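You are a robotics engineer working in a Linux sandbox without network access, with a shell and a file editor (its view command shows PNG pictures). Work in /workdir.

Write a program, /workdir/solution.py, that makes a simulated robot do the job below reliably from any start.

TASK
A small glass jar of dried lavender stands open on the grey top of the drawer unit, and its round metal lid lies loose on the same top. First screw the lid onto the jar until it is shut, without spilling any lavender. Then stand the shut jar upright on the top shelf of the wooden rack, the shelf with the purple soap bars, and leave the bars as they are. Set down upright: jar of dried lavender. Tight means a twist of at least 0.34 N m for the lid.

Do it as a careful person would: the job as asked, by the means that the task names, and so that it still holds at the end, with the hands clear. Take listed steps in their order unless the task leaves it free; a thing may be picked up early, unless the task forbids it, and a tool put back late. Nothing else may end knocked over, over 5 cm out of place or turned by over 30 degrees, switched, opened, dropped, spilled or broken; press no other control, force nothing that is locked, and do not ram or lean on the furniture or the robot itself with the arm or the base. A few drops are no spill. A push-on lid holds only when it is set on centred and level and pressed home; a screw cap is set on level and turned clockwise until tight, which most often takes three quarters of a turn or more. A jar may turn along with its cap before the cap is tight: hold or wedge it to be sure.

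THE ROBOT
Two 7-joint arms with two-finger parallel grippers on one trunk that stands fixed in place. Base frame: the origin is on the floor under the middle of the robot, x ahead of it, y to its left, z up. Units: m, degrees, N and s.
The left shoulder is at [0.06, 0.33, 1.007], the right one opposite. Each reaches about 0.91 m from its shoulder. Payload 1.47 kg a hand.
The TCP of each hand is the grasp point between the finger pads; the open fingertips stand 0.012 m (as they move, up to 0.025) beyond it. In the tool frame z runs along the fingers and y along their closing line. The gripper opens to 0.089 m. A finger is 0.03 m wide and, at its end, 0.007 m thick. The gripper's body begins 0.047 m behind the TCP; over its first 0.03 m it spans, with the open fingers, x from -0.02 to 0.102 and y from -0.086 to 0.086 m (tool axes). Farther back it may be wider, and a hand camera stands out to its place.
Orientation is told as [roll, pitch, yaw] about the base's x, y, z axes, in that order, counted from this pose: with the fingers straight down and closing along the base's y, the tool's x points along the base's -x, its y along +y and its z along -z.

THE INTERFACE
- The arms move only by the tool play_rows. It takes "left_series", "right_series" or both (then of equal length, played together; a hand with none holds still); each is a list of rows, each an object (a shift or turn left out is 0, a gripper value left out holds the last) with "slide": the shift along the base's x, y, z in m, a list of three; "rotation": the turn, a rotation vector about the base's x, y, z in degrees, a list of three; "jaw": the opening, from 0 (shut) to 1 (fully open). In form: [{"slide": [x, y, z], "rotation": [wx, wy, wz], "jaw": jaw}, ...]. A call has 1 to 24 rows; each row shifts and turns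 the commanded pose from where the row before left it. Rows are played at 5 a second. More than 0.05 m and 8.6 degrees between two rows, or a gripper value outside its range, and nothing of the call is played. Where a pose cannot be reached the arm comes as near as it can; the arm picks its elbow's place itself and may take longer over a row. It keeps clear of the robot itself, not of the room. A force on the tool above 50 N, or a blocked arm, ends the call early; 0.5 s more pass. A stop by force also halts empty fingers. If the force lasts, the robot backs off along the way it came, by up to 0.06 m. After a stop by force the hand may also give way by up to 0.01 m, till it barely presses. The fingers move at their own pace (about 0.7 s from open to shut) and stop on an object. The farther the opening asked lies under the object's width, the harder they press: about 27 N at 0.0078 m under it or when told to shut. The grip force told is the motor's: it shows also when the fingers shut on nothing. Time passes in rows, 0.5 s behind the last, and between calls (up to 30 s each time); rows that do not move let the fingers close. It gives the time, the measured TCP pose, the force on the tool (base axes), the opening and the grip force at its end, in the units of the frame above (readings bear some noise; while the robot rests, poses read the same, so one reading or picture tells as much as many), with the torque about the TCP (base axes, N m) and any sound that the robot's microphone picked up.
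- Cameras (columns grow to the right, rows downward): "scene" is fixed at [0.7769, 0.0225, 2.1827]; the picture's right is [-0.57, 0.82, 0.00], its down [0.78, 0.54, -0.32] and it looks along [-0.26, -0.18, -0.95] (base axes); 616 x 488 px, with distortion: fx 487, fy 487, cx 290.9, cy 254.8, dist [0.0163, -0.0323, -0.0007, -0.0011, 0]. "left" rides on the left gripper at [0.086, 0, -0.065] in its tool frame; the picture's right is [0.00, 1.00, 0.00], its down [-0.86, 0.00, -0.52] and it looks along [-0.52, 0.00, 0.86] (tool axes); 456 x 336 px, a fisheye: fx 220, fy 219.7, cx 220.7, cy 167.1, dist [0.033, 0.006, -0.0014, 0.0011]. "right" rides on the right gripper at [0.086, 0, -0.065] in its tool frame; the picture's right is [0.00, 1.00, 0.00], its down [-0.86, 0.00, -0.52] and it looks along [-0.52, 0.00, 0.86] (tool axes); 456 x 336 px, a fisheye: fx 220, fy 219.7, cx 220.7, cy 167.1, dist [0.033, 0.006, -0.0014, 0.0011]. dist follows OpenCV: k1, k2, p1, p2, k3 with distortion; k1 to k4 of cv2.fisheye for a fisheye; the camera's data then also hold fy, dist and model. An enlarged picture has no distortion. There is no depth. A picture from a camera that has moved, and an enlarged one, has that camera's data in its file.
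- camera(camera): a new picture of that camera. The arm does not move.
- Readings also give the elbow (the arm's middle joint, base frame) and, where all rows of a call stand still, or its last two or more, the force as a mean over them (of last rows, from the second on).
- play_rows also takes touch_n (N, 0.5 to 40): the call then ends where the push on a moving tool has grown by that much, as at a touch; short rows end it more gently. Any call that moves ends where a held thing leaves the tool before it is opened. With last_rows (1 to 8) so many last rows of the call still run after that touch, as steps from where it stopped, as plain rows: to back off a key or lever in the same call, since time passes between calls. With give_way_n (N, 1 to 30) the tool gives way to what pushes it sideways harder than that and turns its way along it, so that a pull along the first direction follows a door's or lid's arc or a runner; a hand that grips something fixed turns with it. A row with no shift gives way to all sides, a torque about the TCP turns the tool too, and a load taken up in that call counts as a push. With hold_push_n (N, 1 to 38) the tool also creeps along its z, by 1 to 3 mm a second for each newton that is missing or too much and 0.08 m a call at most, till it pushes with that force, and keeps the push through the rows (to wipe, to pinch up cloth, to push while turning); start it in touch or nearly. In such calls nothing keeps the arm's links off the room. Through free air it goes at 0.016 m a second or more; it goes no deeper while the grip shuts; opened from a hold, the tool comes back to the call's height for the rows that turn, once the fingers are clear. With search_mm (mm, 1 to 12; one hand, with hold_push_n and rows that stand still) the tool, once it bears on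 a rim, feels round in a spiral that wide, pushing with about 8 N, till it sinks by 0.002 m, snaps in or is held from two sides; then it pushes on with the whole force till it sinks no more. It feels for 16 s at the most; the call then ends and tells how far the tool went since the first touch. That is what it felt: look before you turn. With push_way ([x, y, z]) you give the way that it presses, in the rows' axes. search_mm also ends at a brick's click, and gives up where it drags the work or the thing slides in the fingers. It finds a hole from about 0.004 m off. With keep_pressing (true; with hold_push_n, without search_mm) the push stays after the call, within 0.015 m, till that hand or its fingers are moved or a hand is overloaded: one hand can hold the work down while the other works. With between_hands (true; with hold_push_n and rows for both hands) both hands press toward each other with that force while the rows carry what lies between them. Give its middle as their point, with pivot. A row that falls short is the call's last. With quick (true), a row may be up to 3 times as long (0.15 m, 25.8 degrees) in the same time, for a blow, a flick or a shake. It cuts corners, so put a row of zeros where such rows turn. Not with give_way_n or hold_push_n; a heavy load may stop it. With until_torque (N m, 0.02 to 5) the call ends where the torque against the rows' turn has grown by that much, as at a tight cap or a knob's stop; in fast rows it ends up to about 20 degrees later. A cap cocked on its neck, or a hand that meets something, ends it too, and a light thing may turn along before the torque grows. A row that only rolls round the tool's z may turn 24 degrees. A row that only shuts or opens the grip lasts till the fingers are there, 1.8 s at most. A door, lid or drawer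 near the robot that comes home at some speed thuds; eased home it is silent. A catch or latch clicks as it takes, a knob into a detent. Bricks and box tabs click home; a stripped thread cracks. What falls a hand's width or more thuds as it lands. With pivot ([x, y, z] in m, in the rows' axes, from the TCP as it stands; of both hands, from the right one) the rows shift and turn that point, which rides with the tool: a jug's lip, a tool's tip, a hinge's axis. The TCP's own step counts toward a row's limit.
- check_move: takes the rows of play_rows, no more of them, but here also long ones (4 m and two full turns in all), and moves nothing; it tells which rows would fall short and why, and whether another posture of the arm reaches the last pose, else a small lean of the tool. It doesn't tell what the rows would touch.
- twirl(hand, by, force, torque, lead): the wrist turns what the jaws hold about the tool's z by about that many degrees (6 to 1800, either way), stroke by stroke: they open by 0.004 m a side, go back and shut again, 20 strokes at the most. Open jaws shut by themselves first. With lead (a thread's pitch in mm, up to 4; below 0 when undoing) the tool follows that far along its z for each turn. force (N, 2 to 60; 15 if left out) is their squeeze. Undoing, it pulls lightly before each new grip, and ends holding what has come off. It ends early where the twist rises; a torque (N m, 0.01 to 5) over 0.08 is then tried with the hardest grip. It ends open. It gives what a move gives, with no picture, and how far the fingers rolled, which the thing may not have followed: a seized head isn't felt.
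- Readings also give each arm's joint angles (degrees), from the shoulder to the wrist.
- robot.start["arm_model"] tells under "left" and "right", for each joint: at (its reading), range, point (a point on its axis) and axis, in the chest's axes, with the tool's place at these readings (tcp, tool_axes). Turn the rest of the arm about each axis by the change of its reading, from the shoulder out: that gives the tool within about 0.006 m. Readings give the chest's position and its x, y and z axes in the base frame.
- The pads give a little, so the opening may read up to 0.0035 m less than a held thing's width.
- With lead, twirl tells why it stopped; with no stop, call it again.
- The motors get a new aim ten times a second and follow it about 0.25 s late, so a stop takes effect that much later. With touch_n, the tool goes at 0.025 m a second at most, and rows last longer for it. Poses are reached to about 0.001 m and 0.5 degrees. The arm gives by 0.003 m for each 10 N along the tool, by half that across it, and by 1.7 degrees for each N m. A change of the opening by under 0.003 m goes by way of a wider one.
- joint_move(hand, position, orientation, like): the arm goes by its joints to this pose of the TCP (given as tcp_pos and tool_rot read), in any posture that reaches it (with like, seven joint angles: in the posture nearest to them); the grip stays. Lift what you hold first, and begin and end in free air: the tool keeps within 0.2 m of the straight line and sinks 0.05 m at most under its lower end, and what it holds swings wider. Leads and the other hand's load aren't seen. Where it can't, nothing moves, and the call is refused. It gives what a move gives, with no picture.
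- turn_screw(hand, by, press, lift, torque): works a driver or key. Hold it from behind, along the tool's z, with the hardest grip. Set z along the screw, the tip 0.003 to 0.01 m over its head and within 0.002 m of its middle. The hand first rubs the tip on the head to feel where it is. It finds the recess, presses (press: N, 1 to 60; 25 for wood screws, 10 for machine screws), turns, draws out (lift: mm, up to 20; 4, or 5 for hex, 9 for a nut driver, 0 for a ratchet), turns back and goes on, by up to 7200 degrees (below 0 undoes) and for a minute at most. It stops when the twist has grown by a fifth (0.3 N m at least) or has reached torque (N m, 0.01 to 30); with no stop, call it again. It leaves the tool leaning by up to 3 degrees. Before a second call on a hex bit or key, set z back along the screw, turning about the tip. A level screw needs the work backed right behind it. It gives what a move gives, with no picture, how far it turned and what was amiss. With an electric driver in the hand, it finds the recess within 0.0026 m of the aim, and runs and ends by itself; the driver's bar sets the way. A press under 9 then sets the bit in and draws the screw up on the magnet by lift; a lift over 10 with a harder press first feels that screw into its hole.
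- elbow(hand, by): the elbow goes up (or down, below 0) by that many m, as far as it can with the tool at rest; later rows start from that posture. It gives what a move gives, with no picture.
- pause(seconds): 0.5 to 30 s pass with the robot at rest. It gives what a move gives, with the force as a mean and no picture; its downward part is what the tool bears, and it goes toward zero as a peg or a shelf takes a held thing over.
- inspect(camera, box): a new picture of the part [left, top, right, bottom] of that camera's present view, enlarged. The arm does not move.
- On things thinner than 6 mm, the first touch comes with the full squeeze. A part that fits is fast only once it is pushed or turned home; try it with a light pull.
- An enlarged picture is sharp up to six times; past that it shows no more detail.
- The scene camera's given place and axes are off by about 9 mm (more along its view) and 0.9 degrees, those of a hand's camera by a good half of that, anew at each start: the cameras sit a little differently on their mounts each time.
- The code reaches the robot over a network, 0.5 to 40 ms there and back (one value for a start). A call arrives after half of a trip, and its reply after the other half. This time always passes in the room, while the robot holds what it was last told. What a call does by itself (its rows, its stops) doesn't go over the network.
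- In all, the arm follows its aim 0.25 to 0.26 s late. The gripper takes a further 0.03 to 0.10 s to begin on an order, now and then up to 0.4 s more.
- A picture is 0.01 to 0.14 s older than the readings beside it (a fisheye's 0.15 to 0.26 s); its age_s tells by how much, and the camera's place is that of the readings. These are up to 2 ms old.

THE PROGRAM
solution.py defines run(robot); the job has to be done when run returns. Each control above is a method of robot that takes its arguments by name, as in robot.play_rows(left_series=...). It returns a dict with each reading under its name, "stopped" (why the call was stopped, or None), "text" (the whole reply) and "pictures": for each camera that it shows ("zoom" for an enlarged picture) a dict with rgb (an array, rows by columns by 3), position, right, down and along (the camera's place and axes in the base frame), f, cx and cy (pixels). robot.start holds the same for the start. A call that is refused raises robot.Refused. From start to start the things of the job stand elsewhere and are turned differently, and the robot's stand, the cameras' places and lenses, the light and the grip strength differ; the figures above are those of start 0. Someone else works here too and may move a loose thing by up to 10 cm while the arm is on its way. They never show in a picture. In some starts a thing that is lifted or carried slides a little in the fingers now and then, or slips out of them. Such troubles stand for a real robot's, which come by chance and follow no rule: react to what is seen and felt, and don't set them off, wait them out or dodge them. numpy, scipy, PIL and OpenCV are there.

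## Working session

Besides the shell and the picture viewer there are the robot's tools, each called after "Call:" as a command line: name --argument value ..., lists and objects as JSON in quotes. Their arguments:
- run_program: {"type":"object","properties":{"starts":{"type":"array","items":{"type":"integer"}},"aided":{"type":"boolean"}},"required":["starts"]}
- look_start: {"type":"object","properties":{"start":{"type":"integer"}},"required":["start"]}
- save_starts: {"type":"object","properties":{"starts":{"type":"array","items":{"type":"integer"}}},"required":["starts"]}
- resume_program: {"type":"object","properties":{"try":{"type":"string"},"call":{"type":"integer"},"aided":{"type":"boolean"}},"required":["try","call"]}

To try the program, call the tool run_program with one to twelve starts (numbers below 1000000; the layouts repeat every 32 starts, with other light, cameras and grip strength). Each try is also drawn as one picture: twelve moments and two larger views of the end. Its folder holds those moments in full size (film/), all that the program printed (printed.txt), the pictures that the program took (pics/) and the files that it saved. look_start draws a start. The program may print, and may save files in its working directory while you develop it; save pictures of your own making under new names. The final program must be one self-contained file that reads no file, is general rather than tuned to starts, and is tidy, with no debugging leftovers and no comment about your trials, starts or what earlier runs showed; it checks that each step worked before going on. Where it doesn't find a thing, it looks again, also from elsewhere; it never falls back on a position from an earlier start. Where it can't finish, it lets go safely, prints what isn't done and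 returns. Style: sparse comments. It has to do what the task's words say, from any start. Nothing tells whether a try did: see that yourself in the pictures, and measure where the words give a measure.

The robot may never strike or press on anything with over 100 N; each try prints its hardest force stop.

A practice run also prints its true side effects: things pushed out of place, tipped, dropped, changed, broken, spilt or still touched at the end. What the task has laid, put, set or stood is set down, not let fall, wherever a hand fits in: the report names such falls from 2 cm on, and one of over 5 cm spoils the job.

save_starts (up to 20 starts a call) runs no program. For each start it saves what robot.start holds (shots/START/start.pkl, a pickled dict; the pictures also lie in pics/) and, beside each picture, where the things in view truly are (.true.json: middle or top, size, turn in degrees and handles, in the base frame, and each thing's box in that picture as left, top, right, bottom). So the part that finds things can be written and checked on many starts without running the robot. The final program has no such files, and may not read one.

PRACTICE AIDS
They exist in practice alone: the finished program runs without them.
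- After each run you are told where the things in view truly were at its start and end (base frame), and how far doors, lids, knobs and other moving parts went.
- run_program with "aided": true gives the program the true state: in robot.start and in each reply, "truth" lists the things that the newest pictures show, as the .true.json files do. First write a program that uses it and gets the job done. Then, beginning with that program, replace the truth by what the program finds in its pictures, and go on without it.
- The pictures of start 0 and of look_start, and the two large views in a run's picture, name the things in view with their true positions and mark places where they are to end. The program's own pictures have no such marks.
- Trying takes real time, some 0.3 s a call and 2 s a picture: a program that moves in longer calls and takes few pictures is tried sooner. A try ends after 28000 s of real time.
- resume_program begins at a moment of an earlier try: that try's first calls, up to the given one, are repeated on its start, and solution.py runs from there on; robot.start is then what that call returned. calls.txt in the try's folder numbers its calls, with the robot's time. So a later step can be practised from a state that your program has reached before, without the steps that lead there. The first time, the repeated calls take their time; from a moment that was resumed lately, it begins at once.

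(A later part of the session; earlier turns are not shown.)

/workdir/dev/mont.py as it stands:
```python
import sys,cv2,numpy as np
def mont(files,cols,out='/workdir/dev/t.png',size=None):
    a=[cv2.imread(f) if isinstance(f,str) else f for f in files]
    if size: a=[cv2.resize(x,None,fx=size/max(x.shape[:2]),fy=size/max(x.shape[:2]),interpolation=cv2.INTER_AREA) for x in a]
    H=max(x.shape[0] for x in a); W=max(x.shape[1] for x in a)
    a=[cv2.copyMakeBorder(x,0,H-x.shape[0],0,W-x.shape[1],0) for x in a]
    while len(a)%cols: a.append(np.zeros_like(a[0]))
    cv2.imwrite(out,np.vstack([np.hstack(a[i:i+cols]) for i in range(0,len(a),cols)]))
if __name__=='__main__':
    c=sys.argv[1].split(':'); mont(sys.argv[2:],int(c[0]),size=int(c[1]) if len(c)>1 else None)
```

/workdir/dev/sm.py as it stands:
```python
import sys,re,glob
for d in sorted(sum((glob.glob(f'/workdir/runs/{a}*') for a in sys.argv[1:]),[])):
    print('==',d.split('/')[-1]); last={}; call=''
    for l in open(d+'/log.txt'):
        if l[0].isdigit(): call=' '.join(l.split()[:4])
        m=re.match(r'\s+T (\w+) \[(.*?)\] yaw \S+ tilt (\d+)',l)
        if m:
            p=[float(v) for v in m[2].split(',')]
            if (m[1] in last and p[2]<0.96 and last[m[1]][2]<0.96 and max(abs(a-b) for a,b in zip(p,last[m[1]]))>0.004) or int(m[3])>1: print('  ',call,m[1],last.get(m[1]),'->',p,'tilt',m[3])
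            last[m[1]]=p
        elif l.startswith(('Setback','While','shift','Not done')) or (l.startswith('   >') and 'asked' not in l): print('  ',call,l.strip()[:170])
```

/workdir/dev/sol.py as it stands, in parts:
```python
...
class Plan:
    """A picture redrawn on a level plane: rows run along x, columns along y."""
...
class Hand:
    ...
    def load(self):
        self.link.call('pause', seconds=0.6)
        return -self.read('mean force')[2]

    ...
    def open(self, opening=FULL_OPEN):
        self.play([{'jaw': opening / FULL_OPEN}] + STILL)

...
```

Call:
run_program --starts '[193,195,202,206,207,208,209,210,211,212,213,214]' --aided true

```text
start 193: the program ran to its end; ended at 257 s after 182 calls; force stops 0; side effects: none; picture: runs/023_start193/film.png
truly, at the start (base frame, m): jar of lavender middle [0.66, 0.133, 0.946], turned 11.0 degrees; top shelf of the curing rack top [0.69, -0.325, 1.25], turned -90.0 degrees; lavender soap bar middle [0.502, -0.36, 1.281], turned -95.0 degrees; lavender soap bar middle [0.573, -0.361, 1.281], turned -90.0 degrees; charcoal swirl soap bar middle [0.506, -0.358, 1.031], turned -91.0 degrees; charcoal swirl soap bar middle [0.5, -0.247, 1.031], turned -92.0 degrees; charcoal swirl soap bar middle [0.58, -0.36, 1.031], turned -85.0 degrees; charcoal swirl soap bar middle [0.572, -0.247, 1.031], turned -84.0 degrees; lavender soap bar middle [0.647, -0.254, 1.281], turned -95.0 degrees; round charcoal soap middle [0.49, 0.343, 0.912], turned -20.0 degrees; round charcoal soap middle [0.49, 0.427, 0.912], turned -90.0 degrees; charcoal swirl soap bar middle [0.649, -0.254, 1.031], turned -87.0 degrees; round charcoal soap middle [0.57, 0.335, 0.912], turned 120.0 degrees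; lavender soap bar middle [0.73, -0.36, 1.281], turned -90.0 degrees; round charcoal soap middle [0.57, 0.419, 0.912], turned 50.0 degrees; lavender soap bar middle [0.726, -0.253, 1.281], turned -93.0 degrees
truly, at the end (base frame, m): jar of lavender middle [0.559, -0.236, 1.296], turned -35.0 degrees; top shelf of the curing rack top [0.69, -0.325, 1.25], turned -90.0 degrees; lid middle [0.559, -0.236, 1.339], turned 27.0 degrees; lavender soap bar middle [0.502, -0.36, 1.281], turned -95.0 degrees; lavender soap bar middle [0.573, -0.361, 1.281], turned -90.0 degrees; lavender soap bar middle [0.647, -0.254, 1.281], turned -95.0 degrees; lavender soap bar middle [0.726, -0.253, 1.281], turned -93.0 degrees; lavender soap bar middle [0.73, -0.36, 1.281], turned -90.0 degrees; lavender soap bar middle [0.795, -0.25, 1.281], turned -88.0 degrees; round charcoal soap middle [0.49, 0.343, 0.912], turned -20.0 degrees; round charcoal soap middle [0.49, 0.427, 0.912], turned -90.0 degrees; lavender soap bar middle [0.81, -0.36, 1.28], turned -90.0 degrees; round charcoal soap middle [0.57, 0.335, 0.912], turned 120.0 degrees; charcoal swirl soap bar middle [0.5, -0.247, 1.031], turned -92.0 degrees; round charcoal soap middle [0.57, 0.419, 0.912], turned 50.0 degrees; charcoal swirl soap bar middle [0.572, -0.247, 1.031], turned -84.0 degrees
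truly, parts that move: top base unit drawer slides from 0 (shut) to 475 (open) mm: 0 at the start, 0 to 0 on the way, 0 at the end; second base unit drawer slides from 0 (shut) to 475 (open) mm: 0 at the start, 0 to 0 on the way, 0 at the end
Setback: the jar touched something while it was carried.
SEAT 0 -8.4
TWIST 0.51 249
SHUT -2.0
PLACED 0.012 35
Done: the lid is tight and the jar stands on the top shelf.

start 195: the program ran to its end; ended at 210 s after 148 calls; force stops 0; side effects: none; picture: runs/023_start195/film.png
truly, at the start (base frame, m): jar of lavender middle [0.496, 0.211, 0.946], turned -81.0 degrees; top shelf of the curing rack top [0.74, -0.325, 1.25], turned -90.0 degrees; lavender soap bar middle [0.552, -0.36, 1.281], turned -95.0 degrees; lavender soap bar middle [0.623, -0.361, 1.281], turned -90.0 degrees; charcoal swirl soap bar middle [0.556, -0.358, 1.031], turned -91.0 degrees; charcoal swirl soap bar middle [0.55, -0.247, 1.031], turned -92.0 degrees; charcoal swirl soap bar middle [0.63, -0.36, 1.031], turned -85.0 degrees; charcoal swirl soap bar middle [0.622, -0.247, 1.031], turned -84.0 degrees; lavender soap bar middle [0.697, -0.254, 1.281], turned -95.0 degrees; round charcoal soap middle [0.566, 0.306, 0.912], turned -20.0 degrees; round charcoal soap middle [0.566, 0.39, 0.912], turned -90.0 degrees; charcoal swirl soap bar middle [0.699, -0.254, 1.031], turned -87.0 degrees
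truly, at the end (base frame, m): jar of lavender middle [0.612, -0.237, 1.296], turned -122.0 degrees; top shelf of the curing rack top [0.74, -0.325, 1.25], turned -90.0 degrees; lid middle [0.612, -0.237, 1.339], turned 31.0 degrees; lavender soap bar middle [0.552, -0.36, 1.281], turned -95.0 degrees; lavender soap bar middle [0.623, -0.361, 1.281], turned -90.0 degrees; lavender soap bar middle [0.697, -0.254, 1.281], turned -95.0 degrees; lavender soap bar middle [0.776, -0.253, 1.281], turned -93.0 degrees; lavender soap bar middle [0.78, -0.36, 1.281], turned -90.0 degrees; lavender soap bar middle [0.845, -0.25, 1.281], turned -88.0 degrees; lavender soap bar middle [0.86, -0.36, 1.28], turned -90.0 degrees; round charcoal soap middle [0.566, 0.306, 0.912], turned -20.0 degrees; round charcoal soap middle [0.566, 0.39, 0.912], turned -90.0 degrees; charcoal swirl soap bar middle [0.55, -0.247, 1.031], turned -92.0 degrees; charcoal swirl soap bar middle [0.622, -0.247, 1.031], turned -84.0 degrees; charcoal swirl soap bar middle [0.556, -0.358, 1.031], turned -91.0 degrees; charcoal swirl soap bar middle [0.63, -0.36, 1.031], turned -85.0 degrees
truly, parts that move: top base unit drawer slides from 0 (shut) to 475 (open) mm: 0 at the start, 0 to 0 on the way, 0 at the end; second base unit drawer slides from 0 (shut) to 475 (open) mm: 0 at the start, 0 to 0 on the way, 0 at the end
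SEAT 0 -8.6
TWIST 0.47 248
SHUT -1.3
PLACED -0.0005 35
Done: the lid is tight and the jar stands on the top shelf.

start 202: the program ran to its end; ended at 215 s after 156 calls; force stops 0; side effects: none; picture: runs/023_start202/film.png
truly, at the start (base frame, m): jar of lavender middle [0.502, 0.13, 0.946], turned 84.0 degrees; top shelf of the curing rack top [0.69, -0.325, 1.25], turned -90.0 degrees; lavender soap bar middle [0.502, -0.36, 1.281], turned -95.0 degrees; lavender soap bar middle [0.573, -0.361, 1.281], turned -90.0 degrees; charcoal swirl soap bar middle [0.506, -0.358, 1.031], turned -91.0 degrees; charcoal swirl soap bar middle [0.5, -0.247, 1.031], turned -92.0 degrees; charcoal swirl soap bar middle [0.58, -0.36, 1.031], turned -85.0 degrees; charcoal swirl soap bar middle [0.572, -0.247, 1.031], turned -84.0 degrees; lavender soap bar middle [0.647, -0.254, 1.281], turned -95.0 degrees; round charcoal soap middle [0.519, 0.306, 0.912], turned -20.0 degrees; round charcoal soap middle [0.519, 0.39, 0.912], turned -90.0 degrees; charcoal swirl soap bar middle [0.649, -0.254, 1.031], turned -87.0 degrees; lavender soap bar middle [0.73, -0.36, 1.281], turned -90.0 degrees; lavender soap bar middle [0.726, -0.253, 1.281], turned -93.0 degrees; round charcoal soap middle [0.599, 0.298, 0.912], turned 120.0 degrees; round charcoal soap middle [0.599, 0.382, 0.912], turned 50.0 degrees
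truly, at the end (base frame, m): jar of lavender middle [0.559, -0.238, 1.296], turned 45.0 degrees; top shelf of the curing rack top [0.69, -0.325, 1.25], turned -90.0 degrees; lid middle [0.559, -0.238, 1.339], turned 30.0 degrees; lavender soap bar middle [0.502, -0.36, 1.281], turned -95.0 degrees; lavender soap bar middle [0.573, -0.361, 1.281], turned -90.0 degrees; lavender soap bar middle [0.647, -0.254, 1.281], turned -95.0 degrees; lavender soap bar middle [0.726, -0.253, 1.281], turned -93.0 degrees; lavender soap bar middle [0.73, -0.36, 1.281], turned -90.0 degrees; lavender soap bar middle [0.795, -0.25, 1.281], turned -88.0 degrees; round charcoal soap middle [0.519, 0.306, 0.912], turned -20.0 degrees; round charcoal soap middle [0.519, 0.39, 0.912], turned -90.0 degrees; lavender soap bar middle [0.81, -0.36, 1.28], turned -90.0 degrees; charcoal swirl soap bar middle [0.5, -0.247, 1.031], turned -92.0 degrees; charcoal swirl soap bar middle [0.572, -0.247, 1.031], turned -84.0 degrees; round charcoal soap middle [0.599, 0.298, 0.912], turned 120.0 degrees; round charcoal soap middle [0.599, 0.382, 0.912], turned 50.0 degrees
truly, parts that move: top base unit drawer slides from 0 (shut) to 475 (open) mm: 0 at the start, 0 to 0 on the way, 0 at the end; second base unit drawer slides from 0 (shut) to 475 (open) mm: 0 at the start, 0 to 0 on the way, 0 at the end
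SEAT 0 -0.1
SEAT slid -8.8
TWIST 0.57 248
SHUT -1.3
PLACED 0.0008 35
Done: the lid is tight and the jar stands on the top shelf.

start 206: the program ran to its end; ended at 206 s after 148 calls; force stops 0; side effects: none; picture: runs/023_start206/film.png
truly, at the start (base frame, m): jar of lavender middle [0.548, 0.209, 0.946], turned -48.0 degrees; top shelf of the curing rack top [0.74, -0.325, 1.25], turned -90.0 degrees; lavender soap bar middle [0.552, -0.36, 1.281], turned -95.0 degrees; lavender soap bar middle [0.623, -0.361, 1.281], turned -90.0 degrees; charcoal swirl soap bar middle [0.556, -0.358, 1.031], turned -91.0 degrees; charcoal swirl soap bar middle [0.55, -0.247, 1.031], turned -92.0 degrees; charcoal swirl soap bar middle [0.63, -0.36, 1.031], turned -85.0 degrees; charcoal swirl soap bar middle [0.622, -0.247, 1.031], turned -84.0 degrees; lavender soap bar middle [0.697, -0.254, 1.281], turned -95.0 degrees; round charcoal soap middle [0.54, 0.332, 0.912], turned -20.0 degrees; round charcoal soap middle [0.54, 0.416, 0.912], turned -90.0 degrees; charcoal swirl soap bar middle [0.699, -0.254, 1.031], turned -87.0 degrees; round charcoal soap middle [0.62, 0.324, 0.912], turned 120.0 degrees; round charcoal soap middle [0.62, 0.408, 0.912], turned 50.0 degrees
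truly, at the end (base frame, m): jar of lavender middle [0.609, -0.244, 1.296], turned -92.0 degrees; top shelf of the curing rack top [0.74, -0.325, 1.25], turned -90.0 degrees; lid middle [0.609, -0.244, 1.339], turned 27.0 degrees; lavender soap bar middle [0.552, -0.36, 1.281], turned -95.0 degrees; lavender soap bar middle [0.623, -0.361, 1.281], turned -90.0 degrees; lavender soap bar middle [0.697, -0.254, 1.281], turned -95.0 degrees; lavender soap bar middle [0.776, -0.253, 1.281], turned -93.0 degrees; lavender soap bar middle [0.78, -0.36, 1.281], turned -90.0 degrees; lavender soap bar middle [0.845, -0.25, 1.281], turned -88.0 degrees; round charcoal soap middle [0.54, 0.332, 0.912], turned -20.0 degrees; lavender soap bar middle [0.86, -0.36, 1.28], turned -90.0 degrees; round charcoal soap middle [0.54, 0.416, 0.912], turned -90.0 degrees; charcoal swirl soap bar middle [0.55, -0.247, 1.031], turned -92.0 degrees; charcoal swirl soap bar middle [0.622, -0.247, 1.031], turned -84.0 degrees; charcoal swirl soap bar middle [0.556, -0.358, 1.031], turned -91.0 degrees; round charcoal soap middle [0.62, 0.324, 0.912], turned 120.0 degrees
truly, parts that move: top base unit drawer slides from 0 (shut) to 475 (open) mm: 0 at the start, 0 to 0 on the way, 0 at the end; second base unit drawer slides from 0 (shut) to 475 (open) mm: 0 at the start, 0 to 0 on the way, 0 at the end
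SEAT 0 -8.6
TWIST 0.52 249
SHUT -2.0
PLACED 0.0003 35
Done: the lid is tight and the jar stands on the top shelf.

start 207: the program ran to its end; ended at 243 s after 173 calls; force stops 0; side effects: none; picture: runs/023_start207/film.png
truly, at the start (base frame, m): jar of lavender middle [0.635, 0.196, 0.946], turned 79.0 degrees; top shelf of the curing rack top [0.69, -0.325, 1.25], turned -90.0 degrees; lavender soap bar middle [0.502, -0.36, 1.281], turned -95.0 degrees; lavender soap bar middle [0.573, -0.361, 1.281], turned -90.0 degrees; charcoal swirl soap bar middle [0.506, -0.358, 1.031], turned -91.0 degrees; charcoal swirl soap bar middle [0.5, -0.247, 1.031], turned -92.0 degrees; charcoal swirl soap bar middle [0.58, -0.36, 1.031], turned -85.0 degrees; charcoal swirl soap bar middle [0.572, -0.247, 1.031], turned -84.0 degrees; lavender soap bar middle [0.647, -0.254, 1.281], turned -95.0 degrees; round charcoal soap middle [0.49, 0.359, 0.912], turned -20.0 degrees; round charcoal soap middle [0.49, 0.443, 0.912], turned -90.0 degrees; charcoal swirl soap bar middle [0.649, -0.254, 1.031], turned -87.0 degrees; round charcoal soap middle [0.57, 0.351, 0.912], turned 120.0 degrees; lavender soap bar middle [0.73, -0.36, 1.281], turned -90.0 degrees; lavender soap bar middle [0.726, -0.253, 1.281], turned -93.0 degrees; round charcoal soap middle [0.57, 0.435, 0.912], turned 50.0 degrees
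truly, at the end (base frame, m): jar of lavender middle [0.547, -0.238, 1.296], turned 34.0 degrees; top shelf of the curing rack top [0.69, -0.325, 1.25], turned -90.0 degrees; lid middle [0.547, -0.238, 1.339], turned 31.0 degrees; lavender soap bar middle [0.502, -0.36, 1.281], turned -95.0 degrees; lavender soap bar middle [0.573, -0.361, 1.281], turned -90.0 degrees; lavender soap bar middle [0.647, -0.254, 1.281], turned -95.0 degrees; lavender soap bar middle [0.726, -0.253, 1.281], turned -93.0 degrees; lavender soap bar middle [0.73, -0.36, 1.281], turned -90.0 degrees; round charcoal soap middle [0.49, 0.359, 0.912], turned -20.0 degrees; lavender soap bar middle [0.795, -0.25, 1.281], turned -88.0 degrees; round charcoal soap middle [0.49, 0.443, 0.912], turned -90.0 degrees; lavender soap bar middle [0.81, -0.36, 1.28], turned -90.0 degrees; round charcoal soap middle [0.57, 0.351, 0.912], turned 120.0 degrees; charcoal swirl soap bar middle [0.5, -0.247, 1.031], turned -92.0 degrees; round charcoal soap middle [0.57, 0.435, 0.912], turned 50.0 degrees; charcoal swirl soap bar middle [0.506, -0.358, 1.031], turned -91.0 degrees
truly, parts that move: top base unit drawer slides from 0 (shut) to 475 (open) mm: 0 at the start, 0 to 0 on the way, 0 at the end; second base unit drawer slides from 0 (shut) to 475 (open) mm: 0 at the start, 0 to 0 on the way, 0 at the end
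Setback: the jar touched something while it was carried.
SEAT 0 -10.9
TWIST 0.49 249
SHUT -2.0
PLACED 0.0008 35
Done: the lid is tight and the jar stands on the top shelf.

start 208: the program ran to its end; ended at 216 s after 149 calls; force stops 0; side effects: none; picture: runs/023_start208/film.png
truly, at the start (base frame, m): jar of lavender middle [0.752, 0.156, 0.946], turned 81.0 degrees; top shelf of the curing rack top [0.69, -0.325, 1.25], turned -90.0 degrees; lavender soap bar middle [0.502, -0.36, 1.281], turned -95.0 degrees; lavender soap bar middle [0.573, -0.361, 1.281], turned -90.0 degrees; charcoal swirl soap bar middle [0.506, -0.358, 1.031], turned -91.0 degrees; charcoal swirl soap bar middle [0.5, -0.247, 1.031], turned -92.0 degrees; charcoal swirl soap bar middle [0.58, -0.36, 1.031], turned -85.0 degrees; charcoal swirl soap bar middle [0.572, -0.247, 1.031], turned -84.0 degrees; lavender soap bar middle [0.647, -0.254, 1.281], turned -95.0 degrees; round charcoal soap middle [0.49, 0.35, 0.912], turned -20.0 degrees; round charcoal soap middle [0.49, 0.434, 0.912], turned -90.0 degrees; charcoal swirl soap bar middle [0.649, -0.254, 1.031], turned -87.0 degrees; round charcoal soap middle [0.57, 0.342, 0.912], turned 120.0 degrees; lavender soap bar middle [0.73, -0.36, 1.281], turned -90.0 degrees; lavender soap bar middle [0.726, -0.253, 1.281], turned -93.0 degrees; round charcoal soap middle [0.57, 0.426, 0.912], turned 50.0 degrees
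truly, at the end (base frame, m): jar of lavender middle [0.547, -0.239, 1.296], turned 54.0 degrees; top shelf of the curing rack top [0.69, -0.325, 1.25], turned -90.0 degrees; lid middle [0.547, -0.239, 1.339], turned 41.0 degrees; lavender soap bar middle [0.502, -0.36, 1.281], turned -95.0 degrees; lavender soap bar middle [0.573, -0.361, 1.281], turned -90.0 degrees; lavender soap bar middle [0.647, -0.254, 1.281], turned -95.0 degrees; lavender soap bar middle [0.726, -0.253, 1.281], turned -93.0 degrees; lavender soap bar middle [0.73, -0.36, 1.281], turned -90.0 degrees; round charcoal soap middle [0.49, 0.35, 0.912], turned -20.0 degrees; lavender soap bar middle [0.795, -0.25, 1.281], turned -88.0 degrees; round charcoal soap middle [0.49, 0.434, 0.912], turned -90.0 degrees; lavender soap bar middle [0.81, -0.36, 1.28], turned -90.0 degrees; round charcoal soap middle [0.57, 0.342, 0.912], turned 120.0 degrees; charcoal swirl soap bar middle [0.5, -0.247, 1.031], turned -92.0 degrees; round charcoal soap middle [0.57, 0.426, 0.912], turned 50.0 degrees; charcoal swirl soap bar middle [0.572, -0.247, 1.031], turned -84.0 degrees
truly, parts that move: top base unit drawer slides from 0 (shut) to 475 (open) mm: 0 at the start, 0 to 0 on the way, 0 at the end; second base unit drawer slides from 0 (shut) to 475 (open) mm: 0 at the start, 0 to 0 on the way, 0 at the end
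SEAT 0 -13.9
TWIST 0.51 249
SHUT -2.7
PLACED 0.0014 35
Done: the lid is tight and the jar stands on the top shelf.

start 209: the program ran to its end; ended at 210 s after 147 calls; force stops 0; side effects: none; picture: runs/023_start209/film.png
truly, at the start (base frame, m): jar of lavender middle [0.623, 0.094, 0.946], turned 78.0 degrees; top shelf of the curing rack top [0.69, -0.325, 1.25], turned -90.0 degrees; lavender soap bar middle [0.502, -0.36, 1.281], turned -95.0 degrees; lavender soap bar middle [0.573, -0.361, 1.281], turned -90.0 degrees; charcoal swirl soap bar middle [0.506, -0.358, 1.031], turned -91.0 degrees; charcoal swirl soap bar middle [0.5, -0.247, 1.031], turned -92.0 degrees; charcoal swirl soap bar middle [0.58, -0.36, 1.031], turned -85.0 degrees; charcoal swirl soap bar middle [0.572, -0.247, 1.031], turned -84.0 degrees; lavender soap bar middle [0.647, -0.254, 1.281], turned -95.0 degrees; round charcoal soap middle [0.49, 0.354, 0.912], turned -90.0 degrees; round charcoal soap middle [0.49, 0.27, 0.912], turned -20.0 degrees; charcoal swirl soap bar middle [0.649, -0.254, 1.031], turned -87.0 degrees; round charcoal soap middle [0.57, 0.346, 0.912], turned 50.0 degrees; round charcoal soap middle [0.57, 0.262, 0.912], turned 120.0 degrees; lavender soap bar middle [0.73, -0.36, 1.281], turned -90.0 degrees; lavender soap bar middle [0.726, -0.253, 1.281], turned -93.0 degrees
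truly, at the end (base frame, m): jar of lavender middle [0.552, -0.234, 1.296], turned 42.0 degrees; top shelf of the curing rack top [0.69, -0.325, 1.25], turned -90.0 degrees; lid middle [0.552, -0.234, 1.339], turned 25.0 degrees; lavender soap bar middle [0.502, -0.36, 1.281], turned -95.0 degrees; lavender soap bar middle [0.573, -0.361, 1.281], turned -90.0 degrees; lavender soap bar middle [0.647, -0.254, 1.281], turned -95.0 degrees; lavender soap bar middle [0.726, -0.253, 1.281], turned -93.0 degrees; lavender soap bar middle [0.73, -0.36, 1.281], turned -90.0 degrees; round charcoal soap middle [0.49, 0.354, 0.912], turned -90.0 degrees; lavender soap bar middle [0.795, -0.25, 1.281], turned -88.0 degrees; round charcoal soap middle [0.49, 0.27, 0.912], turned -20.0 degrees; lavender soap bar middle [0.81, -0.36, 1.28], turned -90.0 degrees; round charcoal soap middle [0.57, 0.346, 0.912], turned 50.0 degrees; round charcoal soap middle [0.57, 0.262, 0.912], turned 120.0 degrees; charcoal swirl soap bar middle [0.5, -0.247, 1.031], turned -92.0 degrees; charcoal swirl soap bar middle [0.572, -0.247, 1.031], turned -84.0 degrees
truly, parts that move: top base unit drawer slides from 0 (shut) to 475 (open) mm: 0 at the start, 0 to 0 on the way, 0 at the end; second base unit drawer slides from 0 (shut) to 475 (open) mm: 0 at the start, 0 to 0 on the way, 0 at the end
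SEAT 0 -8.9
TWIST 0.5 249
SHUT -2.7
PLACED 0.0 35
Done: the lid is tight and the jar stands on the top shelf.

start 210: the program ran to its end; ended at 224 s after 164 calls; force stops 0; side effects: none; picture: runs/023_start210/film.png
truly, at the start (base frame, m): jar of lavender middle [0.485, 0.079, 0.946], turned 7.0 degrees; top shelf of the curing rack top [0.74, -0.325, 1.25], turned -90.0 degrees; lavender soap bar middle [0.552, -0.36, 1.281], turned -95.0 degrees; lavender soap bar middle [0.623, -0.361, 1.281], turned -90.0 degrees; charcoal swirl soap bar middle [0.556, -0.358, 1.031], turned -91.0 degrees; charcoal swirl soap bar middle [0.55, -0.247, 1.031], turned -92.0 degrees; charcoal swirl soap bar middle [0.63, -0.36, 1.031], turned -85.0 degrees; charcoal swirl soap bar middle [0.622, -0.247, 1.031], turned -84.0 degrees; round charcoal soap middle [0.524, 0.306, 0.912], turned -20.0 degrees; round charcoal soap middle [0.524, 0.39, 0.912], turned -90.0 degrees; lavender soap bar middle [0.697, -0.254, 1.281], turned -95.0 degrees; round charcoal soap middle [0.604, 0.298, 0.912], turned 120.0 degrees; round charcoal soap middle [0.604, 0.382, 0.912], turned 50.0 degrees; charcoal swirl soap bar middle [0.699, -0.254, 1.031], turned -87.0 degrees
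truly, at the end (base frame, m): jar of lavender middle [0.597, -0.237, 1.296], turned -30.0 degrees; top shelf of the curing rack top [0.74, -0.325, 1.25], turned -90.0 degrees; lid middle [0.597, -0.237, 1.339], turned 28.0 degrees; lavender soap bar middle [0.552, -0.36, 1.281], turned -95.0 degrees; lavender soap bar middle [0.623, -0.361, 1.281], turned -90.0 degrees; lavender soap bar middle [0.697, -0.254, 1.281], turned -95.0 degrees; lavender soap bar middle [0.776, -0.253, 1.281], turned -93.0 degrees; lavender soap bar middle [0.78, -0.36, 1.281], turned -90.0 degrees; lavender soap bar middle [0.845, -0.25, 1.281], turned -88.0 degrees; round charcoal soap middle [0.524, 0.306, 0.912], turned -20.0 degrees; round charcoal soap middle [0.524, 0.39, 0.912], turned -90.0 degrees; lavender soap bar middle [0.86, -0.36, 1.28], turned -90.0 degrees; charcoal swirl soap bar middle [0.55, -0.247, 1.031], turned -92.0 degrees; charcoal swirl soap bar middle [0.622, -0.247, 1.031], turned -84.0 degrees; round charcoal soap middle [0.604, 0.298, 0.912], turned 120.0 degrees; round charcoal soap middle [0.604, 0.382, 0.912], turned 50.0 degrees
truly, parts that move: top base unit drawer slides from 0 (shut) to 475 (open) mm: 0 at the start, 0 to 0 on the way, 0 at the end; second base unit drawer slides from 0 (shut) to 475 (open) mm: 0 at the start, 0 to 0 on the way, 0 at the end
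SEAT 0 -0.2
SEAT slid -8.4
TWIST 0.5 248
SHUT -2.7
PLACED -0.0007 35
Done: the lid is tight and the jar stands on the top shelf.

start 211: the program ran to its end; ended at 760 s after 634 calls; force stops 0; side effects: none; picture: runs/023_start211/film.png
truly, at the start (base frame, m): jar of lavender middle [0.488, 0.072, 0.946], turned 52.0 degrees; top shelf of the curing rack top [0.74, -0.325, 1.25], turned -90.0 degrees; lavender soap bar middle [0.552, -0.36, 1.281], turned -95.0 degrees; lavender soap bar middle [0.623, -0.361, 1.281], turned -90.0 degrees; charcoal swirl soap bar middle [0.556, -0.358, 1.031], turned -91.0 degrees; charcoal swirl soap bar middle [0.55, -0.247, 1.031], turned -92.0 degrees; charcoal swirl soap bar middle [0.63, -0.36, 1.031], turned -85.0 degrees; charcoal swirl soap bar middle [0.622, -0.247, 1.031], turned -84.0 degrees; lavender soap bar middle [0.697, -0.254, 1.281], turned -95.0 degrees; round charcoal soap middle [0.54, 0.366, 0.912], turned -90.0 degrees; round charcoal soap middle [0.54, 0.282, 0.912], turned -20.0 degrees; charcoal swirl soap bar middle [0.699, -0.254, 1.031], turned -87.0 degrees; round charcoal soap middle [0.62, 0.358, 0.912], turned 50.0 degrees; round charcoal soap middle [0.62, 0.274, 0.912], turned 120.0 degrees
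truly, at the end (base frame, m): jar of lavender middle [0.496, 0.079, 0.946], turned 56.0 degrees; top shelf of the curing rack top [0.74, -0.325, 1.25], turned -90.0 degrees; charcoal swirl soap bar middle [0.55, -0.247, 1.031], turned -92.0 degrees; lid middle [0.496, 0.079, 0.989], turned 71.0 degrees; pen middle [0.52, -0.084, 0.905], turned -20.0 degrees; round charcoal soap middle [0.54, 0.366, 0.912], turned -90.0 degrees; round charcoal soap middle [0.54, 0.282, 0.912], turned -20.0 degrees; lavender soap bar middle [0.552, -0.36, 1.281], turned -95.0 degrees; charcoal swirl soap bar middle [0.622, -0.247, 1.031], turned -84.0 degrees; charcoal swirl soap bar middle [0.556, -0.358, 1.031], turned -91.0 degrees; round charcoal soap middle [0.62, 0.358, 0.912], turned 50.0 degrees; round charcoal soap middle [0.62, 0.274, 0.912], turned 120.0 degrees; lavender soap bar middle [0.623, -0.361, 1.281], turned -90.0 degrees; charcoal swirl soap bar middle [0.63, -0.36, 1.031], turned -85.0 degrees; lavender soap bar middle [0.697, -0.254, 1.281], turned -95.0 degrees; rubber stamp middle [0.67, -0.094, 0.939], turned -90.0 degrees
truly, parts that move: top base unit drawer slides from 0 (shut) to 475 (open) mm: 0 at the start, 0 to 0 on the way, 0 at the end; second base unit drawer slides from 0 (shut) to 475 (open) mm: 0 at the start, 0 to 0 on the way, 0 at the end
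SEAT 0 -0.1
SEAT slid -8.4
TWIST 0.51 248
SHUT -1.3
Setback: the right hand was stopped: stopped in row 13 (right hand): the held thing left the tool; the commanded pose is now the measured one.
Setback: the lid was not found.
Setback: the lid was not found.
Setback: the lid was not found.
Setback: the lid was not found.
Setback: the lid was not found.
Setback: the lid was not found.
Setback: the lid was not found.
Setback: the lid was not found.
Setback: the lid was not found.
Not done: the lid is tight, but the jar is not seen standing on the top shelf.

start 212: the program ran to its end; ended at 215 s after 157 calls; force stops 0; side effects: none; picture: runs/023_start212/film.png
truly, at the start (base frame, m): jar of lavender middle [0.486, 0.1, 0.946], turned -120.0 degrees; top shelf of the curing rack top [0.69, -0.325, 1.25], turned -90.0 degrees; lavender soap bar middle [0.502, -0.36, 1.281], turned -95.0 degrees; lavender soap bar middle [0.573, -0.361, 1.281], turned -90.0 degrees; charcoal swirl soap bar middle [0.506, -0.358, 1.031], turned -91.0 degrees; charcoal swirl soap bar middle [0.5, -0.247, 1.031], turned -92.0 degrees; charcoal swirl soap bar middle [0.58, -0.36, 1.031], turned -85.0 degrees; charcoal swirl soap bar middle [0.572, -0.247, 1.031], turned -84.0 degrees; lavender soap bar middle [0.647, -0.254, 1.281], turned -95.0 degrees; round charcoal soap middle [0.49, 0.346, 0.912], turned -90.0 degrees; round charcoal soap middle [0.49, 0.262, 0.912], turned -20.0 degrees; charcoal swirl soap bar middle [0.649, -0.254, 1.031], turned -87.0 degrees; round charcoal soap middle [0.57, 0.338, 0.912], turned 50.0 degrees; round charcoal soap middle [0.57, 0.254, 0.912], turned 120.0 degrees; lavender soap bar middle [0.73, -0.36,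 1.281], turned -90.0 degrees; lavender soap bar middle [0.726, -0.253, 1.281], turned -93.0 degrees
truly, at the end (base frame, m): jar of lavender middle [0.559, -0.238, 1.296], turned -156.0 degrees; top shelf of the curing rack top [0.69, -0.325, 1.25], turned -90.0 degrees; lid middle [0.559, -0.238, 1.339], turned 23.0 degrees; lavender soap bar middle [0.502, -0.36, 1.281], turned -95.0 degrees; lavender soap bar middle [0.573, -0.361, 1.281], turned -90.0 degrees; lavender soap bar middle [0.647, -0.254, 1.281], turned -95.0 degrees; lavender soap bar middle [0.726, -0.253, 1.281], turned -93.0 degrees; lavender soap bar middle [0.73, -0.36, 1.281], turned -90.0 degrees; lavender soap bar middle [0.795, -0.25, 1.281], turned -88.0 degrees; round charcoal soap middle [0.49, 0.346, 0.912], turned -90.0 degrees; round charcoal soap middle [0.49, 0.262, 0.912], turned -20.0 degrees; lavender soap bar middle [0.81, -0.36, 1.28], turned -90.0 degrees; round charcoal soap middle [0.57, 0.338, 0.912], turned 50.0 degrees; round charcoal soap middle [0.57, 0.254, 0.912], turned 120.0 degrees; charcoal swirl soap bar middle [0.5, -0.247, 1.031], turned -92.0 degrees; charcoal swirl soap bar middle [0.572, -0.247, 1.031], turned -84.0 degrees
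truly, parts that move: top base unit drawer slides from 0 (shut) to 475 (open) mm: 0 at the start, 0 to 0 on the way, 0 at the end; second base unit drawer slides from 0 (shut) to 475 (open) mm: 0 at the start, 0 to 0 on the way, 0 at the end
SEAT 0 0.3
SEAT slid -8.3
TWIST 0.54 248
SHUT -2.0
PLACED 0.0 35
Done: the lid is tight and the jar stands on the top shelf.

start 213: the program ran to its end; ended at 235 s after 163 calls; force stops 0; side effects: none; picture: runs/023_start213/film.png
truly, at the start (base frame, m): jar of lavender middle [0.529, 0.226, 0.946], turned -5.0 degrees; top shelf of the curing rack top [0.79, -0.325, 1.25], turned -90.0 degrees; lavender soap bar middle [0.602, -0.36, 1.281], turned -95.0 degrees; charcoal swirl soap bar middle [0.606, -0.358, 1.031], turned -91.0 degrees; charcoal swirl soap bar middle [0.6, -0.247, 1.031], turned -92.0 degrees; lavender soap bar middle [0.673, -0.361, 1.281], turned -90.0 degrees; charcoal swirl soap bar middle [0.672, -0.247, 1.031], turned -84.0 degrees; charcoal swirl soap bar middle [0.68, -0.36, 1.031], turned -85.0 degrees; round charcoal soap middle [0.59, 0.361, 0.912], turned -20.0 degrees; round charcoal soap middle [0.59, 0.445, 0.912], turned -90.0 degrees; lavender soap bar middle [0.747, -0.254, 1.281], turned -95.0 degrees
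truly, at the end (base frame, m): jar of lavender middle [0.667, -0.241, 1.296], turned -45.0 degrees; top shelf of the curing rack top [0.79, -0.325, 1.25], turned -90.0 degrees; lid middle [0.667, -0.241, 1.339], turned 27.0 degrees; lavender soap bar middle [0.602, -0.36, 1.281], turned -95.0 degrees; lavender soap bar middle [0.673, -0.361, 1.281], turned -90.0 degrees; lavender soap bar middle [0.747, -0.254, 1.281], turned -95.0 degrees; lavender soap bar middle [0.826, -0.253, 1.281], turned -93.0 degrees; lavender soap bar middle [0.83, -0.36, 1.281], turned -90.0 degrees; lavender soap bar middle [0.895, -0.25, 1.281], turned -88.0 degrees; lavender soap bar middle [0.91, -0.36, 1.28], turned -90.0 degrees; charcoal swirl soap bar middle [0.6, -0.247, 1.031], turned -92.0 degrees; round charcoal soap middle [0.59, 0.361, 0.912], turned -20.0 degrees; charcoal swirl soap bar middle [0.672, -0.247, 1.031], turned -84.0 degrees; charcoal swirl soap bar middle [0.606, -0.358, 1.031], turned -91.0 degrees; round charcoal soap middle [0.59, 0.445, 0.912], turned -90.0 degrees; charcoal swirl soap bar middle [0.68, -0.36, 1.031], turned -85.0 degrees
truly, parts that move: top base unit drawer slides from 0 (shut) to 475 (open) mm: 0 at the start, 0 to 0 on the way, 0 at the end; second base unit drawer slides from 0 (shut) to 475 (open) mm: 0 at the start, 0 to 0 on the way, 0 at the end
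SEAT 0 -0.3
SEAT slid -9.0
TWIST 0.48 249
SHUT -0.7
PLACED -0.0004 35
Done: the lid is tight and the jar stands on the top shelf.

start 214: the program ran to its end; ended at 200 s after 146 calls; force stops 0; side effects: none; picture: runs/023_start214/film.png
truly, at the start (base frame, m): jar of lavender middle [0.433, 0.103, 0.946], turned 70.0 degrees; top shelf of the curing rack top [0.69, -0.325, 1.25], turned -90.0 degrees; lavender soap bar middle [0.502, -0.36, 1.281], turned -95.0 degrees; lavender soap bar middle [0.573, -0.361, 1.281], turned -90.0 degrees; charcoal swirl soap bar middle [0.506, -0.358, 1.031], turned -91.0 degrees; charcoal swirl soap bar middle [0.5, -0.247, 1.031], turned -92.0 degrees; charcoal swirl soap bar middle [0.58, -0.36, 1.031], turned -85.0 degrees; charcoal swirl soap bar middle [0.572, -0.247, 1.031], turned -84.0 degrees; lavender soap bar middle [0.647, -0.254, 1.281], turned -95.0 degrees; round charcoal soap middle [0.49, 0.347, 0.912], turned -20.0 degrees; round charcoal soap middle [0.49, 0.431, 0.912], turned -90.0 degrees; charcoal swirl soap bar middle [0.649, -0.254, 1.031], turned -87.0 degrees; round charcoal soap middle [0.57, 0.339, 0.912], turned 120.0 degrees; lavender soap bar middle [0.73, -0.36, 1.281], turned -90.0 degrees; lavender soap bar middle [0.726, -0.253, 1.281], turned -93.0 degrees; round charcoal soap middle [0.57, 0.423, 0.912], turned 50.0 degrees
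truly, at the end (base frame, m): jar of lavender middle [0.55, -0.226, 1.296], turned 30.0 degrees; top shelf of the curing rack top [0.69, -0.325, 1.25], turned -90.0 degrees; lid middle [0.55, -0.226, 1.339], turned 28.0 degrees; lavender soap bar middle [0.502, -0.36, 1.281], turned -95.0 degrees; lavender soap bar middle [0.573, -0.361, 1.281], turned -90.0 degrees; lavender soap bar middle [0.647, -0.254, 1.281], turned -95.0 degrees; lavender soap bar middle [0.726, -0.253, 1.281], turned -93.0 degrees; lavender soap bar middle [0.73, -0.36, 1.281], turned -90.0 degrees; round charcoal soap middle [0.49, 0.347, 0.912], turned -20.0 degrees; lavender soap bar middle [0.795, -0.25, 1.281], turned -88.0 degrees; round charcoal soap middle [0.49, 0.431, 0.912], turned -90.0 degrees; lavender soap bar middle [0.81, -0.36, 1.28], turned -90.0 degrees; round charcoal soap middle [0.57, 0.339, 0.912], turned 120.0 degrees; charcoal swirl soap bar middle [0.5, -0.247, 1.031], turned -92.0 degrees; round charcoal soap middle [0.57, 0.423, 0.912], turned 50.0 degrees; charcoal swirl soap bar middle [0.572, -0.247, 1.031], turned -84.0 degrees
truly, parts that move: top base unit drawer slides from 0 (shut) to 475 (open) mm: 0 at the start, 0 to 0 on the way, 0 at the end; second base unit drawer slides from 0 (shut) to 475 (open) mm: 0 at the start, 0 to 0 on the way, 0 at the end
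SEAT 0 -8.8
TWIST 0.5 248
SHUT -2.0
PLACED 0.0006 35
Done: the lid is tight and the jar stands on the top shelf.
```

```bash
cd /workdir/dev; python sm.py 023 | grep -v '^   [0-9]* p l .* shift' | cut -c1-200 | head -50; f=../runs/023_start211/log.txt; n=$(grep -n -m1 Setback $f | cut -d: -f1); sed -n "$((n-8)),$((n+50))p" $f | cut -c1-170
```

```text
== 023_start193
   32 p l 44.2 Setback: the jar touched something while it was carried.
   42 p l 59.1 jar [0.66, 0.133, 0.946] -> [0.568, 0.152, 0.946] tilt 0
   66 p l 96.2 jar [0.568, 0.152, 0.946] -> [0.453, 0.15, 0.946] tilt 0
   168 p r 238.0 jar [0.454, 0.148, 0.947] -> [0.45, 0.15, 1.044] tilt 3
   168 p r 238.0 lid [0.454, 0.148, 0.989] -> [0.449, 0.148, 1.086] tilt 3
   176 j r 247.2 jar [0.45, 0.15, 1.044] -> [0.552, -0.239, 1.338] tilt 8
   176 j r 247.2 lid [0.449, 0.148, 1.086] -> [0.547, -0.24, 1.38] tilt 8
== 023_start195
   36 p l 48.5 jar [0.496, 0.211, 0.946] -> [0.503, 0.189, 0.946] tilt 0
   55 p l 75.9 lid [0.646, 0.03, 0.907] -> [0.628, 0.045, 0.907] tilt 0
== 023_start202
   36 p l 47.7 jar [0.502, 0.13, 0.946] -> [0.448, 0.129, 0.946] tilt 0
   74 p l 95.5 jar [0.448, 0.129, 0.946] -> [0.448, 0.125, 0.947] tilt 0
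== 023_start206
   38 p l 50.5 jar [0.548, 0.209, 0.946] -> [0.497, 0.211, 0.946] tilt 0
== 023_start207
   33 p l 42.6 Setback: the jar touched something while it was carried.
   43 p l 57.6 jar [0.635, 0.196, 0.946] -> [0.587, 0.197, 0.946] tilt 0
   67 p l 93.7 jar [0.587, 0.197, 0.946] -> [0.449, 0.201, 0.946] tilt 0
== 023_start208
   40 p l 63.2 jar [0.752, 0.156, 0.946] -> [0.447, 0.16, 0.946] tilt 0
== 023_start209
   39 p l 56.4 jar [0.623, 0.094, 0.946] -> [0.447, 0.09, 0.946] tilt 0
== 023_start210
   39 p l 50.0 jar [0.485, 0.079, 0.946] -> [0.498, 0.098, 0.946] tilt 0
== 023_start211
   39 p l 49.6 jar [0.488, 0.072, 0.946] -> [0.498, 0.081, 0.946] tilt 0
   145 p r 196.3 > stopped in row 13 (right hand): the held thing left the tool; the commanded pose is now the measured one
   145 p r 196.3 Setback: the right hand was stopped: stopped in row 13 (right hand): the held thing left the tool; the commanded pose is now the measured one.
   208 p l 268.2 > left hand out of reach, approached as far as the arm can: row 11 (row 11: the arm would meet the other arm; short by 0.026 m and 2.0 degrees)
   208 p l 268.2 Setback: the lid was not found.
   251 p l 320.2 > left hand out of reach, approached as far as the arm can: row 11 (row 11: the arm would meet the other arm; short by 0.027 m and 2.0 degrees)
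   251 p l 320.2 Setback: the lid was not found.
   307 p l 385.3 > left hand out of reach, approached as far as the arm can: row 11 (row 11: the arm would meet the other arm; short by 0.018 m and 2.0 degrees)
   307 p l 385.3 Setback: the lid was not found.
   360 p l 444.5 > left hand out of reach, approached as far as the arm can: row 11 (row 11: the arm would meet the other arm; short by 0.018 m and 2.0 degrees)
   360 p l 444.5 Setback: the lid was not found.
   419 p l 510.5 > left hand out of reach, approached as far as the arm can: row 11 (row 11: the arm would meet the other arm; short by 0.016 m and 1.0 degrees)
   419 p l 510.5 Setback: the lid was not found.
   472 p l 571.8 > left hand out of reach, approached as far as the arm can: row 11 (row 11: the arm would meet the other arm; short by 0.023 m and 2.0 degrees)
   472 p l 571.8 Setback: the lid was not found.
   525 p l 633.1 > left hand out of reach, approached as far as the arm can: row 11 (row 11: the arm would meet the other arm; short by 0.024 m and 2.0 degrees)
   525 p l 633.1 Setback: the lid was not found.
   573 p l 689.4 > left hand out of reach, approached as far as the arm can: row 11 (row 11: the arm would meet the other arm; short by 0.016 m and 1.0 degrees)
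   573 p l 689.4 Setback: the lid was not found.
   626 p l 751.2 > left hand out of reach, approached as far as the arm can: row 11 (row 11: the arm would meet the other arm; short by 0.019 m and 2.0 degrees)
   626 p l 751.2 Setback: the lid was not found.
   632 p r 759.5 Not done: the lid is tight, but the jar is not seen standing on the top shelf.
== 023_start212
139 p l 187.6 [0.3605, 0.3289, 1.2115] [-0.2, -0.2, -179.7] [  8 -27  -5 101  -2 106   3] w 0.0697 0.1 [-0.06, 0.72, 0.19] [0.0, -0.01, 0.01]
shelf place [ 0.607 -0.242]
141 p r 189.0 [0.4914, 0.0744, 0.945] [1.2, 81.8, -135.8] [ 42  32   2 138   0 -72  -1] w 0.0886 0.1 [0.07, 0.24, -0.02] [-0.04, 0.02, -0.01]
142 p r 190.7 [0.4935, 0.0754, 0.9636] [-0.3, 54.8, -136.9] [ 40   9   3 138  -1 -22   0] w 0.0886 0.0 [-0.21, -0.06, -0.39] [0.03, -0.01, -0.05]
143 p r 191.8 [0.4923, 0.0757, 0.9637] [-0.3, 54.8, -136.9] [ 40   9   3 138   0 -22   0] w 0.0886 0.0 [0.19, 0.02, 0.11] [0.0, 0.02, 0.0]
144 p r 193.3 [0.4923, 0.0757, 0.9637] [-0.3, 54.8, -136.9] [ 40   9   3 138   0 -22   0] w 0.067 27.4 [-0.09, 0.04, 0.12] [-0.03, 0.0, 0.04]
145 p r 196.3 [0.4925, 0.077, 1.0506] [-0.1, 55.0, -137.0] [ 42  -2   1 134  -1  -7   1] w 0.0 21.0 [-1.1, 1.2, 0.6] [-0.02, 0.0, -0.02]
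   > stopped in row 13 (right hand): the held thing left the tool; the commanded pose is now the measured one
Setback: the right hand was stopped: stopped in row 13 (right hand): the held thing left the tool; the commanded pose is now the measured one.
146 p l 197.6 [0.3606, 0.3288, 1.2114] [-0.2, -0.2, -179.7] [  8 -27  -5 101  -2 106   3] w 0.0816 0.0 [0.02, -0.01, 0.01] [0.03, -0.01, 0.03]
147 p l 198.9 [0.3606, 0.3288, 1.2114] [-0.2, -0.2, -179.7] [  8 -27  -5 101  -2 106   3] w 0.0889 0.1 [-0.19, 0.0, -0.23] [0.01, -0.03, 0.0]
148 p r 200.6 [0.4925, 0.0769, 1.0503] [-0.1, 55.0, -137.0] [ 42  -2   1 134  -1  -7   1] w 0.0885 0.0 [-0.03, 0.0, -0.04] [-0.01, -0.01, -0.02]
149 p r 203.5 [0.4444, 0.0317, 1.1166] [-0.1, 55.0, -137.0] [ 43 -20   0 140   0   5   0] w 0.0885 0.1 [-0.05, 0.06, 0.06] [-0.02, 0.01, -0.01]
150 j r 204.9 [0.4071, -0.0043, 1.1304] [0.0, 41.3, -136.9] [ 43 -29   0 135   0  32   0] w 0.0885 0.0 [-0.4, -0.1, 0.3] [0.03, 0.0, 0.0]
151 j r 206.1 [0.3695, -0.0402, 1.1432] [0.1, 27.7, -136.8] [ 43 -31   0 127   0  56   0] w 0.0885 0.1 [-0.3, 0.0, 0.0] [-0.03, 0.0, -0.03]
152 j r 207.3 [0.3318, -0.0761, 1.1578] [0.0, 13.9, -136.9] [ 42 -30   0 117   0  78   0] w 0.0885 0.1 [-0.5, -0.1, 0.2] [-0.03, 0.0, 0.0]
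153 j r 208.3 [0.2936, -0.1115, 1.1701] [-0.1, 0.4, -136.9] [ 42 -27   0 109   0  98   0] w 0.0885 0.0 [0.0, 0.1, -0.6] [0.02, 0.01, -0.01]
   on shelf [ 0.517 -0.332] 0.0
   on shelf [ 0.517 -0.332] 0.0
   spot_lid [0.494 0.08 ] 0.155
157 p l 211.4 [0.4386, 0.102, 1.133] [0.1, 19.7, 150.2] [ 20 -22   9 118   4  64  -2] w 0.0889 0.1 [0.37, -0.62, -0.14] [-0.01, -0.02, 0.0]
   spot_lid [0.494 0.078] 0.019
159 p l 214.2 [0.3609, 0.3308, 1.2116] [0.0, 0.3, -180.0] [  7 -27  -4 102  -2 105   2] w 0.0889 0.1 [-0.39, 0.54, 0.41] [0.0, 0.01, 0.03]
   spot_lid [0.494 0.08 ] 0.156
161 p l 217.2 [0.4389, 0.1027, 1.1333] [-0.1, 20.0, 150.2] [ 19 -23  10 118   4  64  -2] w 0.0889 0.1 [0.11, -0.4, -0.02] [-0.01, -0.04, 0.0]
   spot_lid [0.494 0.078] 0.02
163 p l 219.0 [0.4796, 0.1988, 1.1691] [-0.1, 29.7, 162.6] [ 13 -29   3 122   2  57  -2] w 0.0889 0.1 [0.17, 0.55, -0.05] [0.01, 0.02, 0.02]
   spot_lid [0.692 0.224] 0.041
165 p l 221.5 [0.6342, 0.2258, 1.1344] [0.1, 20.2, 170.3] [ 9  5  1 90  0 65  1] w 0.0889 0.0 [0.49, -0.08, 0.04] [-0.01, -0.04, 0.0]
   spot_lid [0.742 0.24 ] 0.053
167 p l 222.9 [0.6433, 0.2444, 1.1008] [-0.1, 9.9, 172.6] [ 8 15  0 79  0 76  1] w 0.0889 0.1 [-0.29, -0.17, -0.16] [0.0, 0.01, -0.03]
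   spot_lid [0.744 0.246] 0.022
169 p l 224.3 [0.6834, 0.2386, 1.1334] [0.0, 20.1, 172.6] [ 8 15  0 77  0 68  1] w 0.0889 0.1 [0.15, -0.18, 0.1] [0.01, 0.05, 0.03]
   spot_lid [0.754 0.244] 0.038
171 p l 225.7 [0.6567, 0.2489, 1.1009] [0.1, 10.3, 172.6] [ 8 17  0 76  0 76  0] w 0.0889 0.1 [-0.25, 0.04, 0.27] [0.0, -0.01, 0.02]
   spot_lid [0.75  0.248] 0.027
173 p l 227.0 [0.696, 0.242, 1.1336] [-0.3, 19.6, 173.0] [ 8 19  0 72 -1 70  1] w 0.0889 0.1 [0.22, -0.08, 0.02] [-0.02, -0.01, -0.01]
   spot_lid [0.758 0.244] 0.045
175 p l 230.0 [0.4981, 0.0311, 1.1695] [0.4, 30.2, 145.9] [ 20 -12  13 108   4  54  -3] w 0.0889 0.0 [-0.35, -0.23, 0.15] [-0.01, 0.02, -0.01]
   spot_lid [0.694 0.178] 0.042
177 p l 232.5 [0.6363, 0.1831, 1.1334] [0.1, 20.0, 166.5] [10  8  4 87 -1 65  1] w 0.0889 0.1 [0.33, 0.34, -0.16] [0.0, -0.02, 0.0]
   spot_lid [0.738 0.226] 0.045
179 p l 233.9 [0.6402, 0.2327, 1.1001] [-0.1, 9.8, 171.3] [ 8 14  2 80 -1 76  1] w 0.0889 0.0 [-0.03, -0.02, -0.26] [0.0, 0.01, -0.04]
   spot_lid [0.744 0.242] 0.031
181 p l 235.1 [0.6465, 0.2451, 1.1006] [-0.1, 9.9, 172.6] [ 7 15  1 78 -1 76  1] w 0.0889 0.1 [0.36, 0.36, 0.06] [0.0, 0.0, 0.02]
   spot_lid [0.746 0.246] 0.042
   fit lid [0.746 0.246] [0.7454 0.2462] 0.0253 0.44
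      T jar [0.496, 0.079, 0.946] yaw 56.0 tilt 0 [0.9, 0.993]
      T lid [0.496, 0.079, 0.989] yaw 71.0 tilt 0 [0.982, 0.997]
   spot_lid [0.464 0.08 ] 0.137
184 p l 238.4 [0.4094, 0.106, 1.053] [0.0, 20.3, 148.3] [ 21 -28  10 136   6  52  -4] w 0.0889 0.1 [-0.4, 0.04, -0.02] [0.02, -0.01, 0.01]
   spot_lid [ 0.334 -0.002] 0.037
186 p l 240.4 [0.2781, 0.0529, 1.033] [0.1, -0.2, 129.6] [ 30 -26  18 130   8  76  -6] w 0.0889 0.1 [-0.37, 0.04, 0.23] [-0.01, -0.01, 0.0]
   spot_lid [0.394 0.066] 0.01
188 p l 241.6 [0.2784, 0.0519, 1.0392] [0.1, -0.2, 129.6] [ 30 -26  18 128   8  76  -6] w 0.0889 0.1 [0.47, 0.05, 0.06] [0.0, -0.02, 0.02]
189 p l 243.1 [0.2904, 0.0383, 1.0531] [-0.1, 20.1, 129.6] [ 33 -39  15 142  13  56  -9] w 0.0889 0.1 [0.33, -0.05, -0.16] [0.01, -0.01, 0.0]
   spot_lid [0.35  0.058] 0.016
191 p l 244.4 [0.29, 0.0381, 1.0697] [-0.1, 20.1, 129.6] [ 32 -39  15 139  13  59  -9] w 0.0889 0.1 [0.05, 0.17, -0.04] [-0.02, -0.01, -0.01]
192 p l 247.8 [0.3603, 0.3273, 1.2104] [0.0, 0.0, -180.0] [  9 -27  -5 102  -2 105   4] w 0.0889 0.1 [0.01, 0.38, 0.01] [0.02, 0.0, -0.02]
```

```bash
cd /workdir/dev; cat > vw.py <<'EOF'
import sys,pickle
from sol import *
import sol
sol.dbg=print
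from mont import mont
L=pickle.load(open('../runs/023_start211/looks.pkl','rb'))
i=[k for k,x in enumerate(L) if x[0]=='lid' and x[4]>0.99]
ims=[]
for k in i[:5]:
    kind,cam,zoom,found,top,*_=L[k]
    ims.append(cam['rgb'][:,:,::-1].copy())
    p=Plan(cam,found,0.16,top,0.001); ims.append(p.rgb.astype(np.uint8)[:,:,::-1].copy())
mont(ims[:8],4)
EOF
python vw.py
```

```text
(no output)
```

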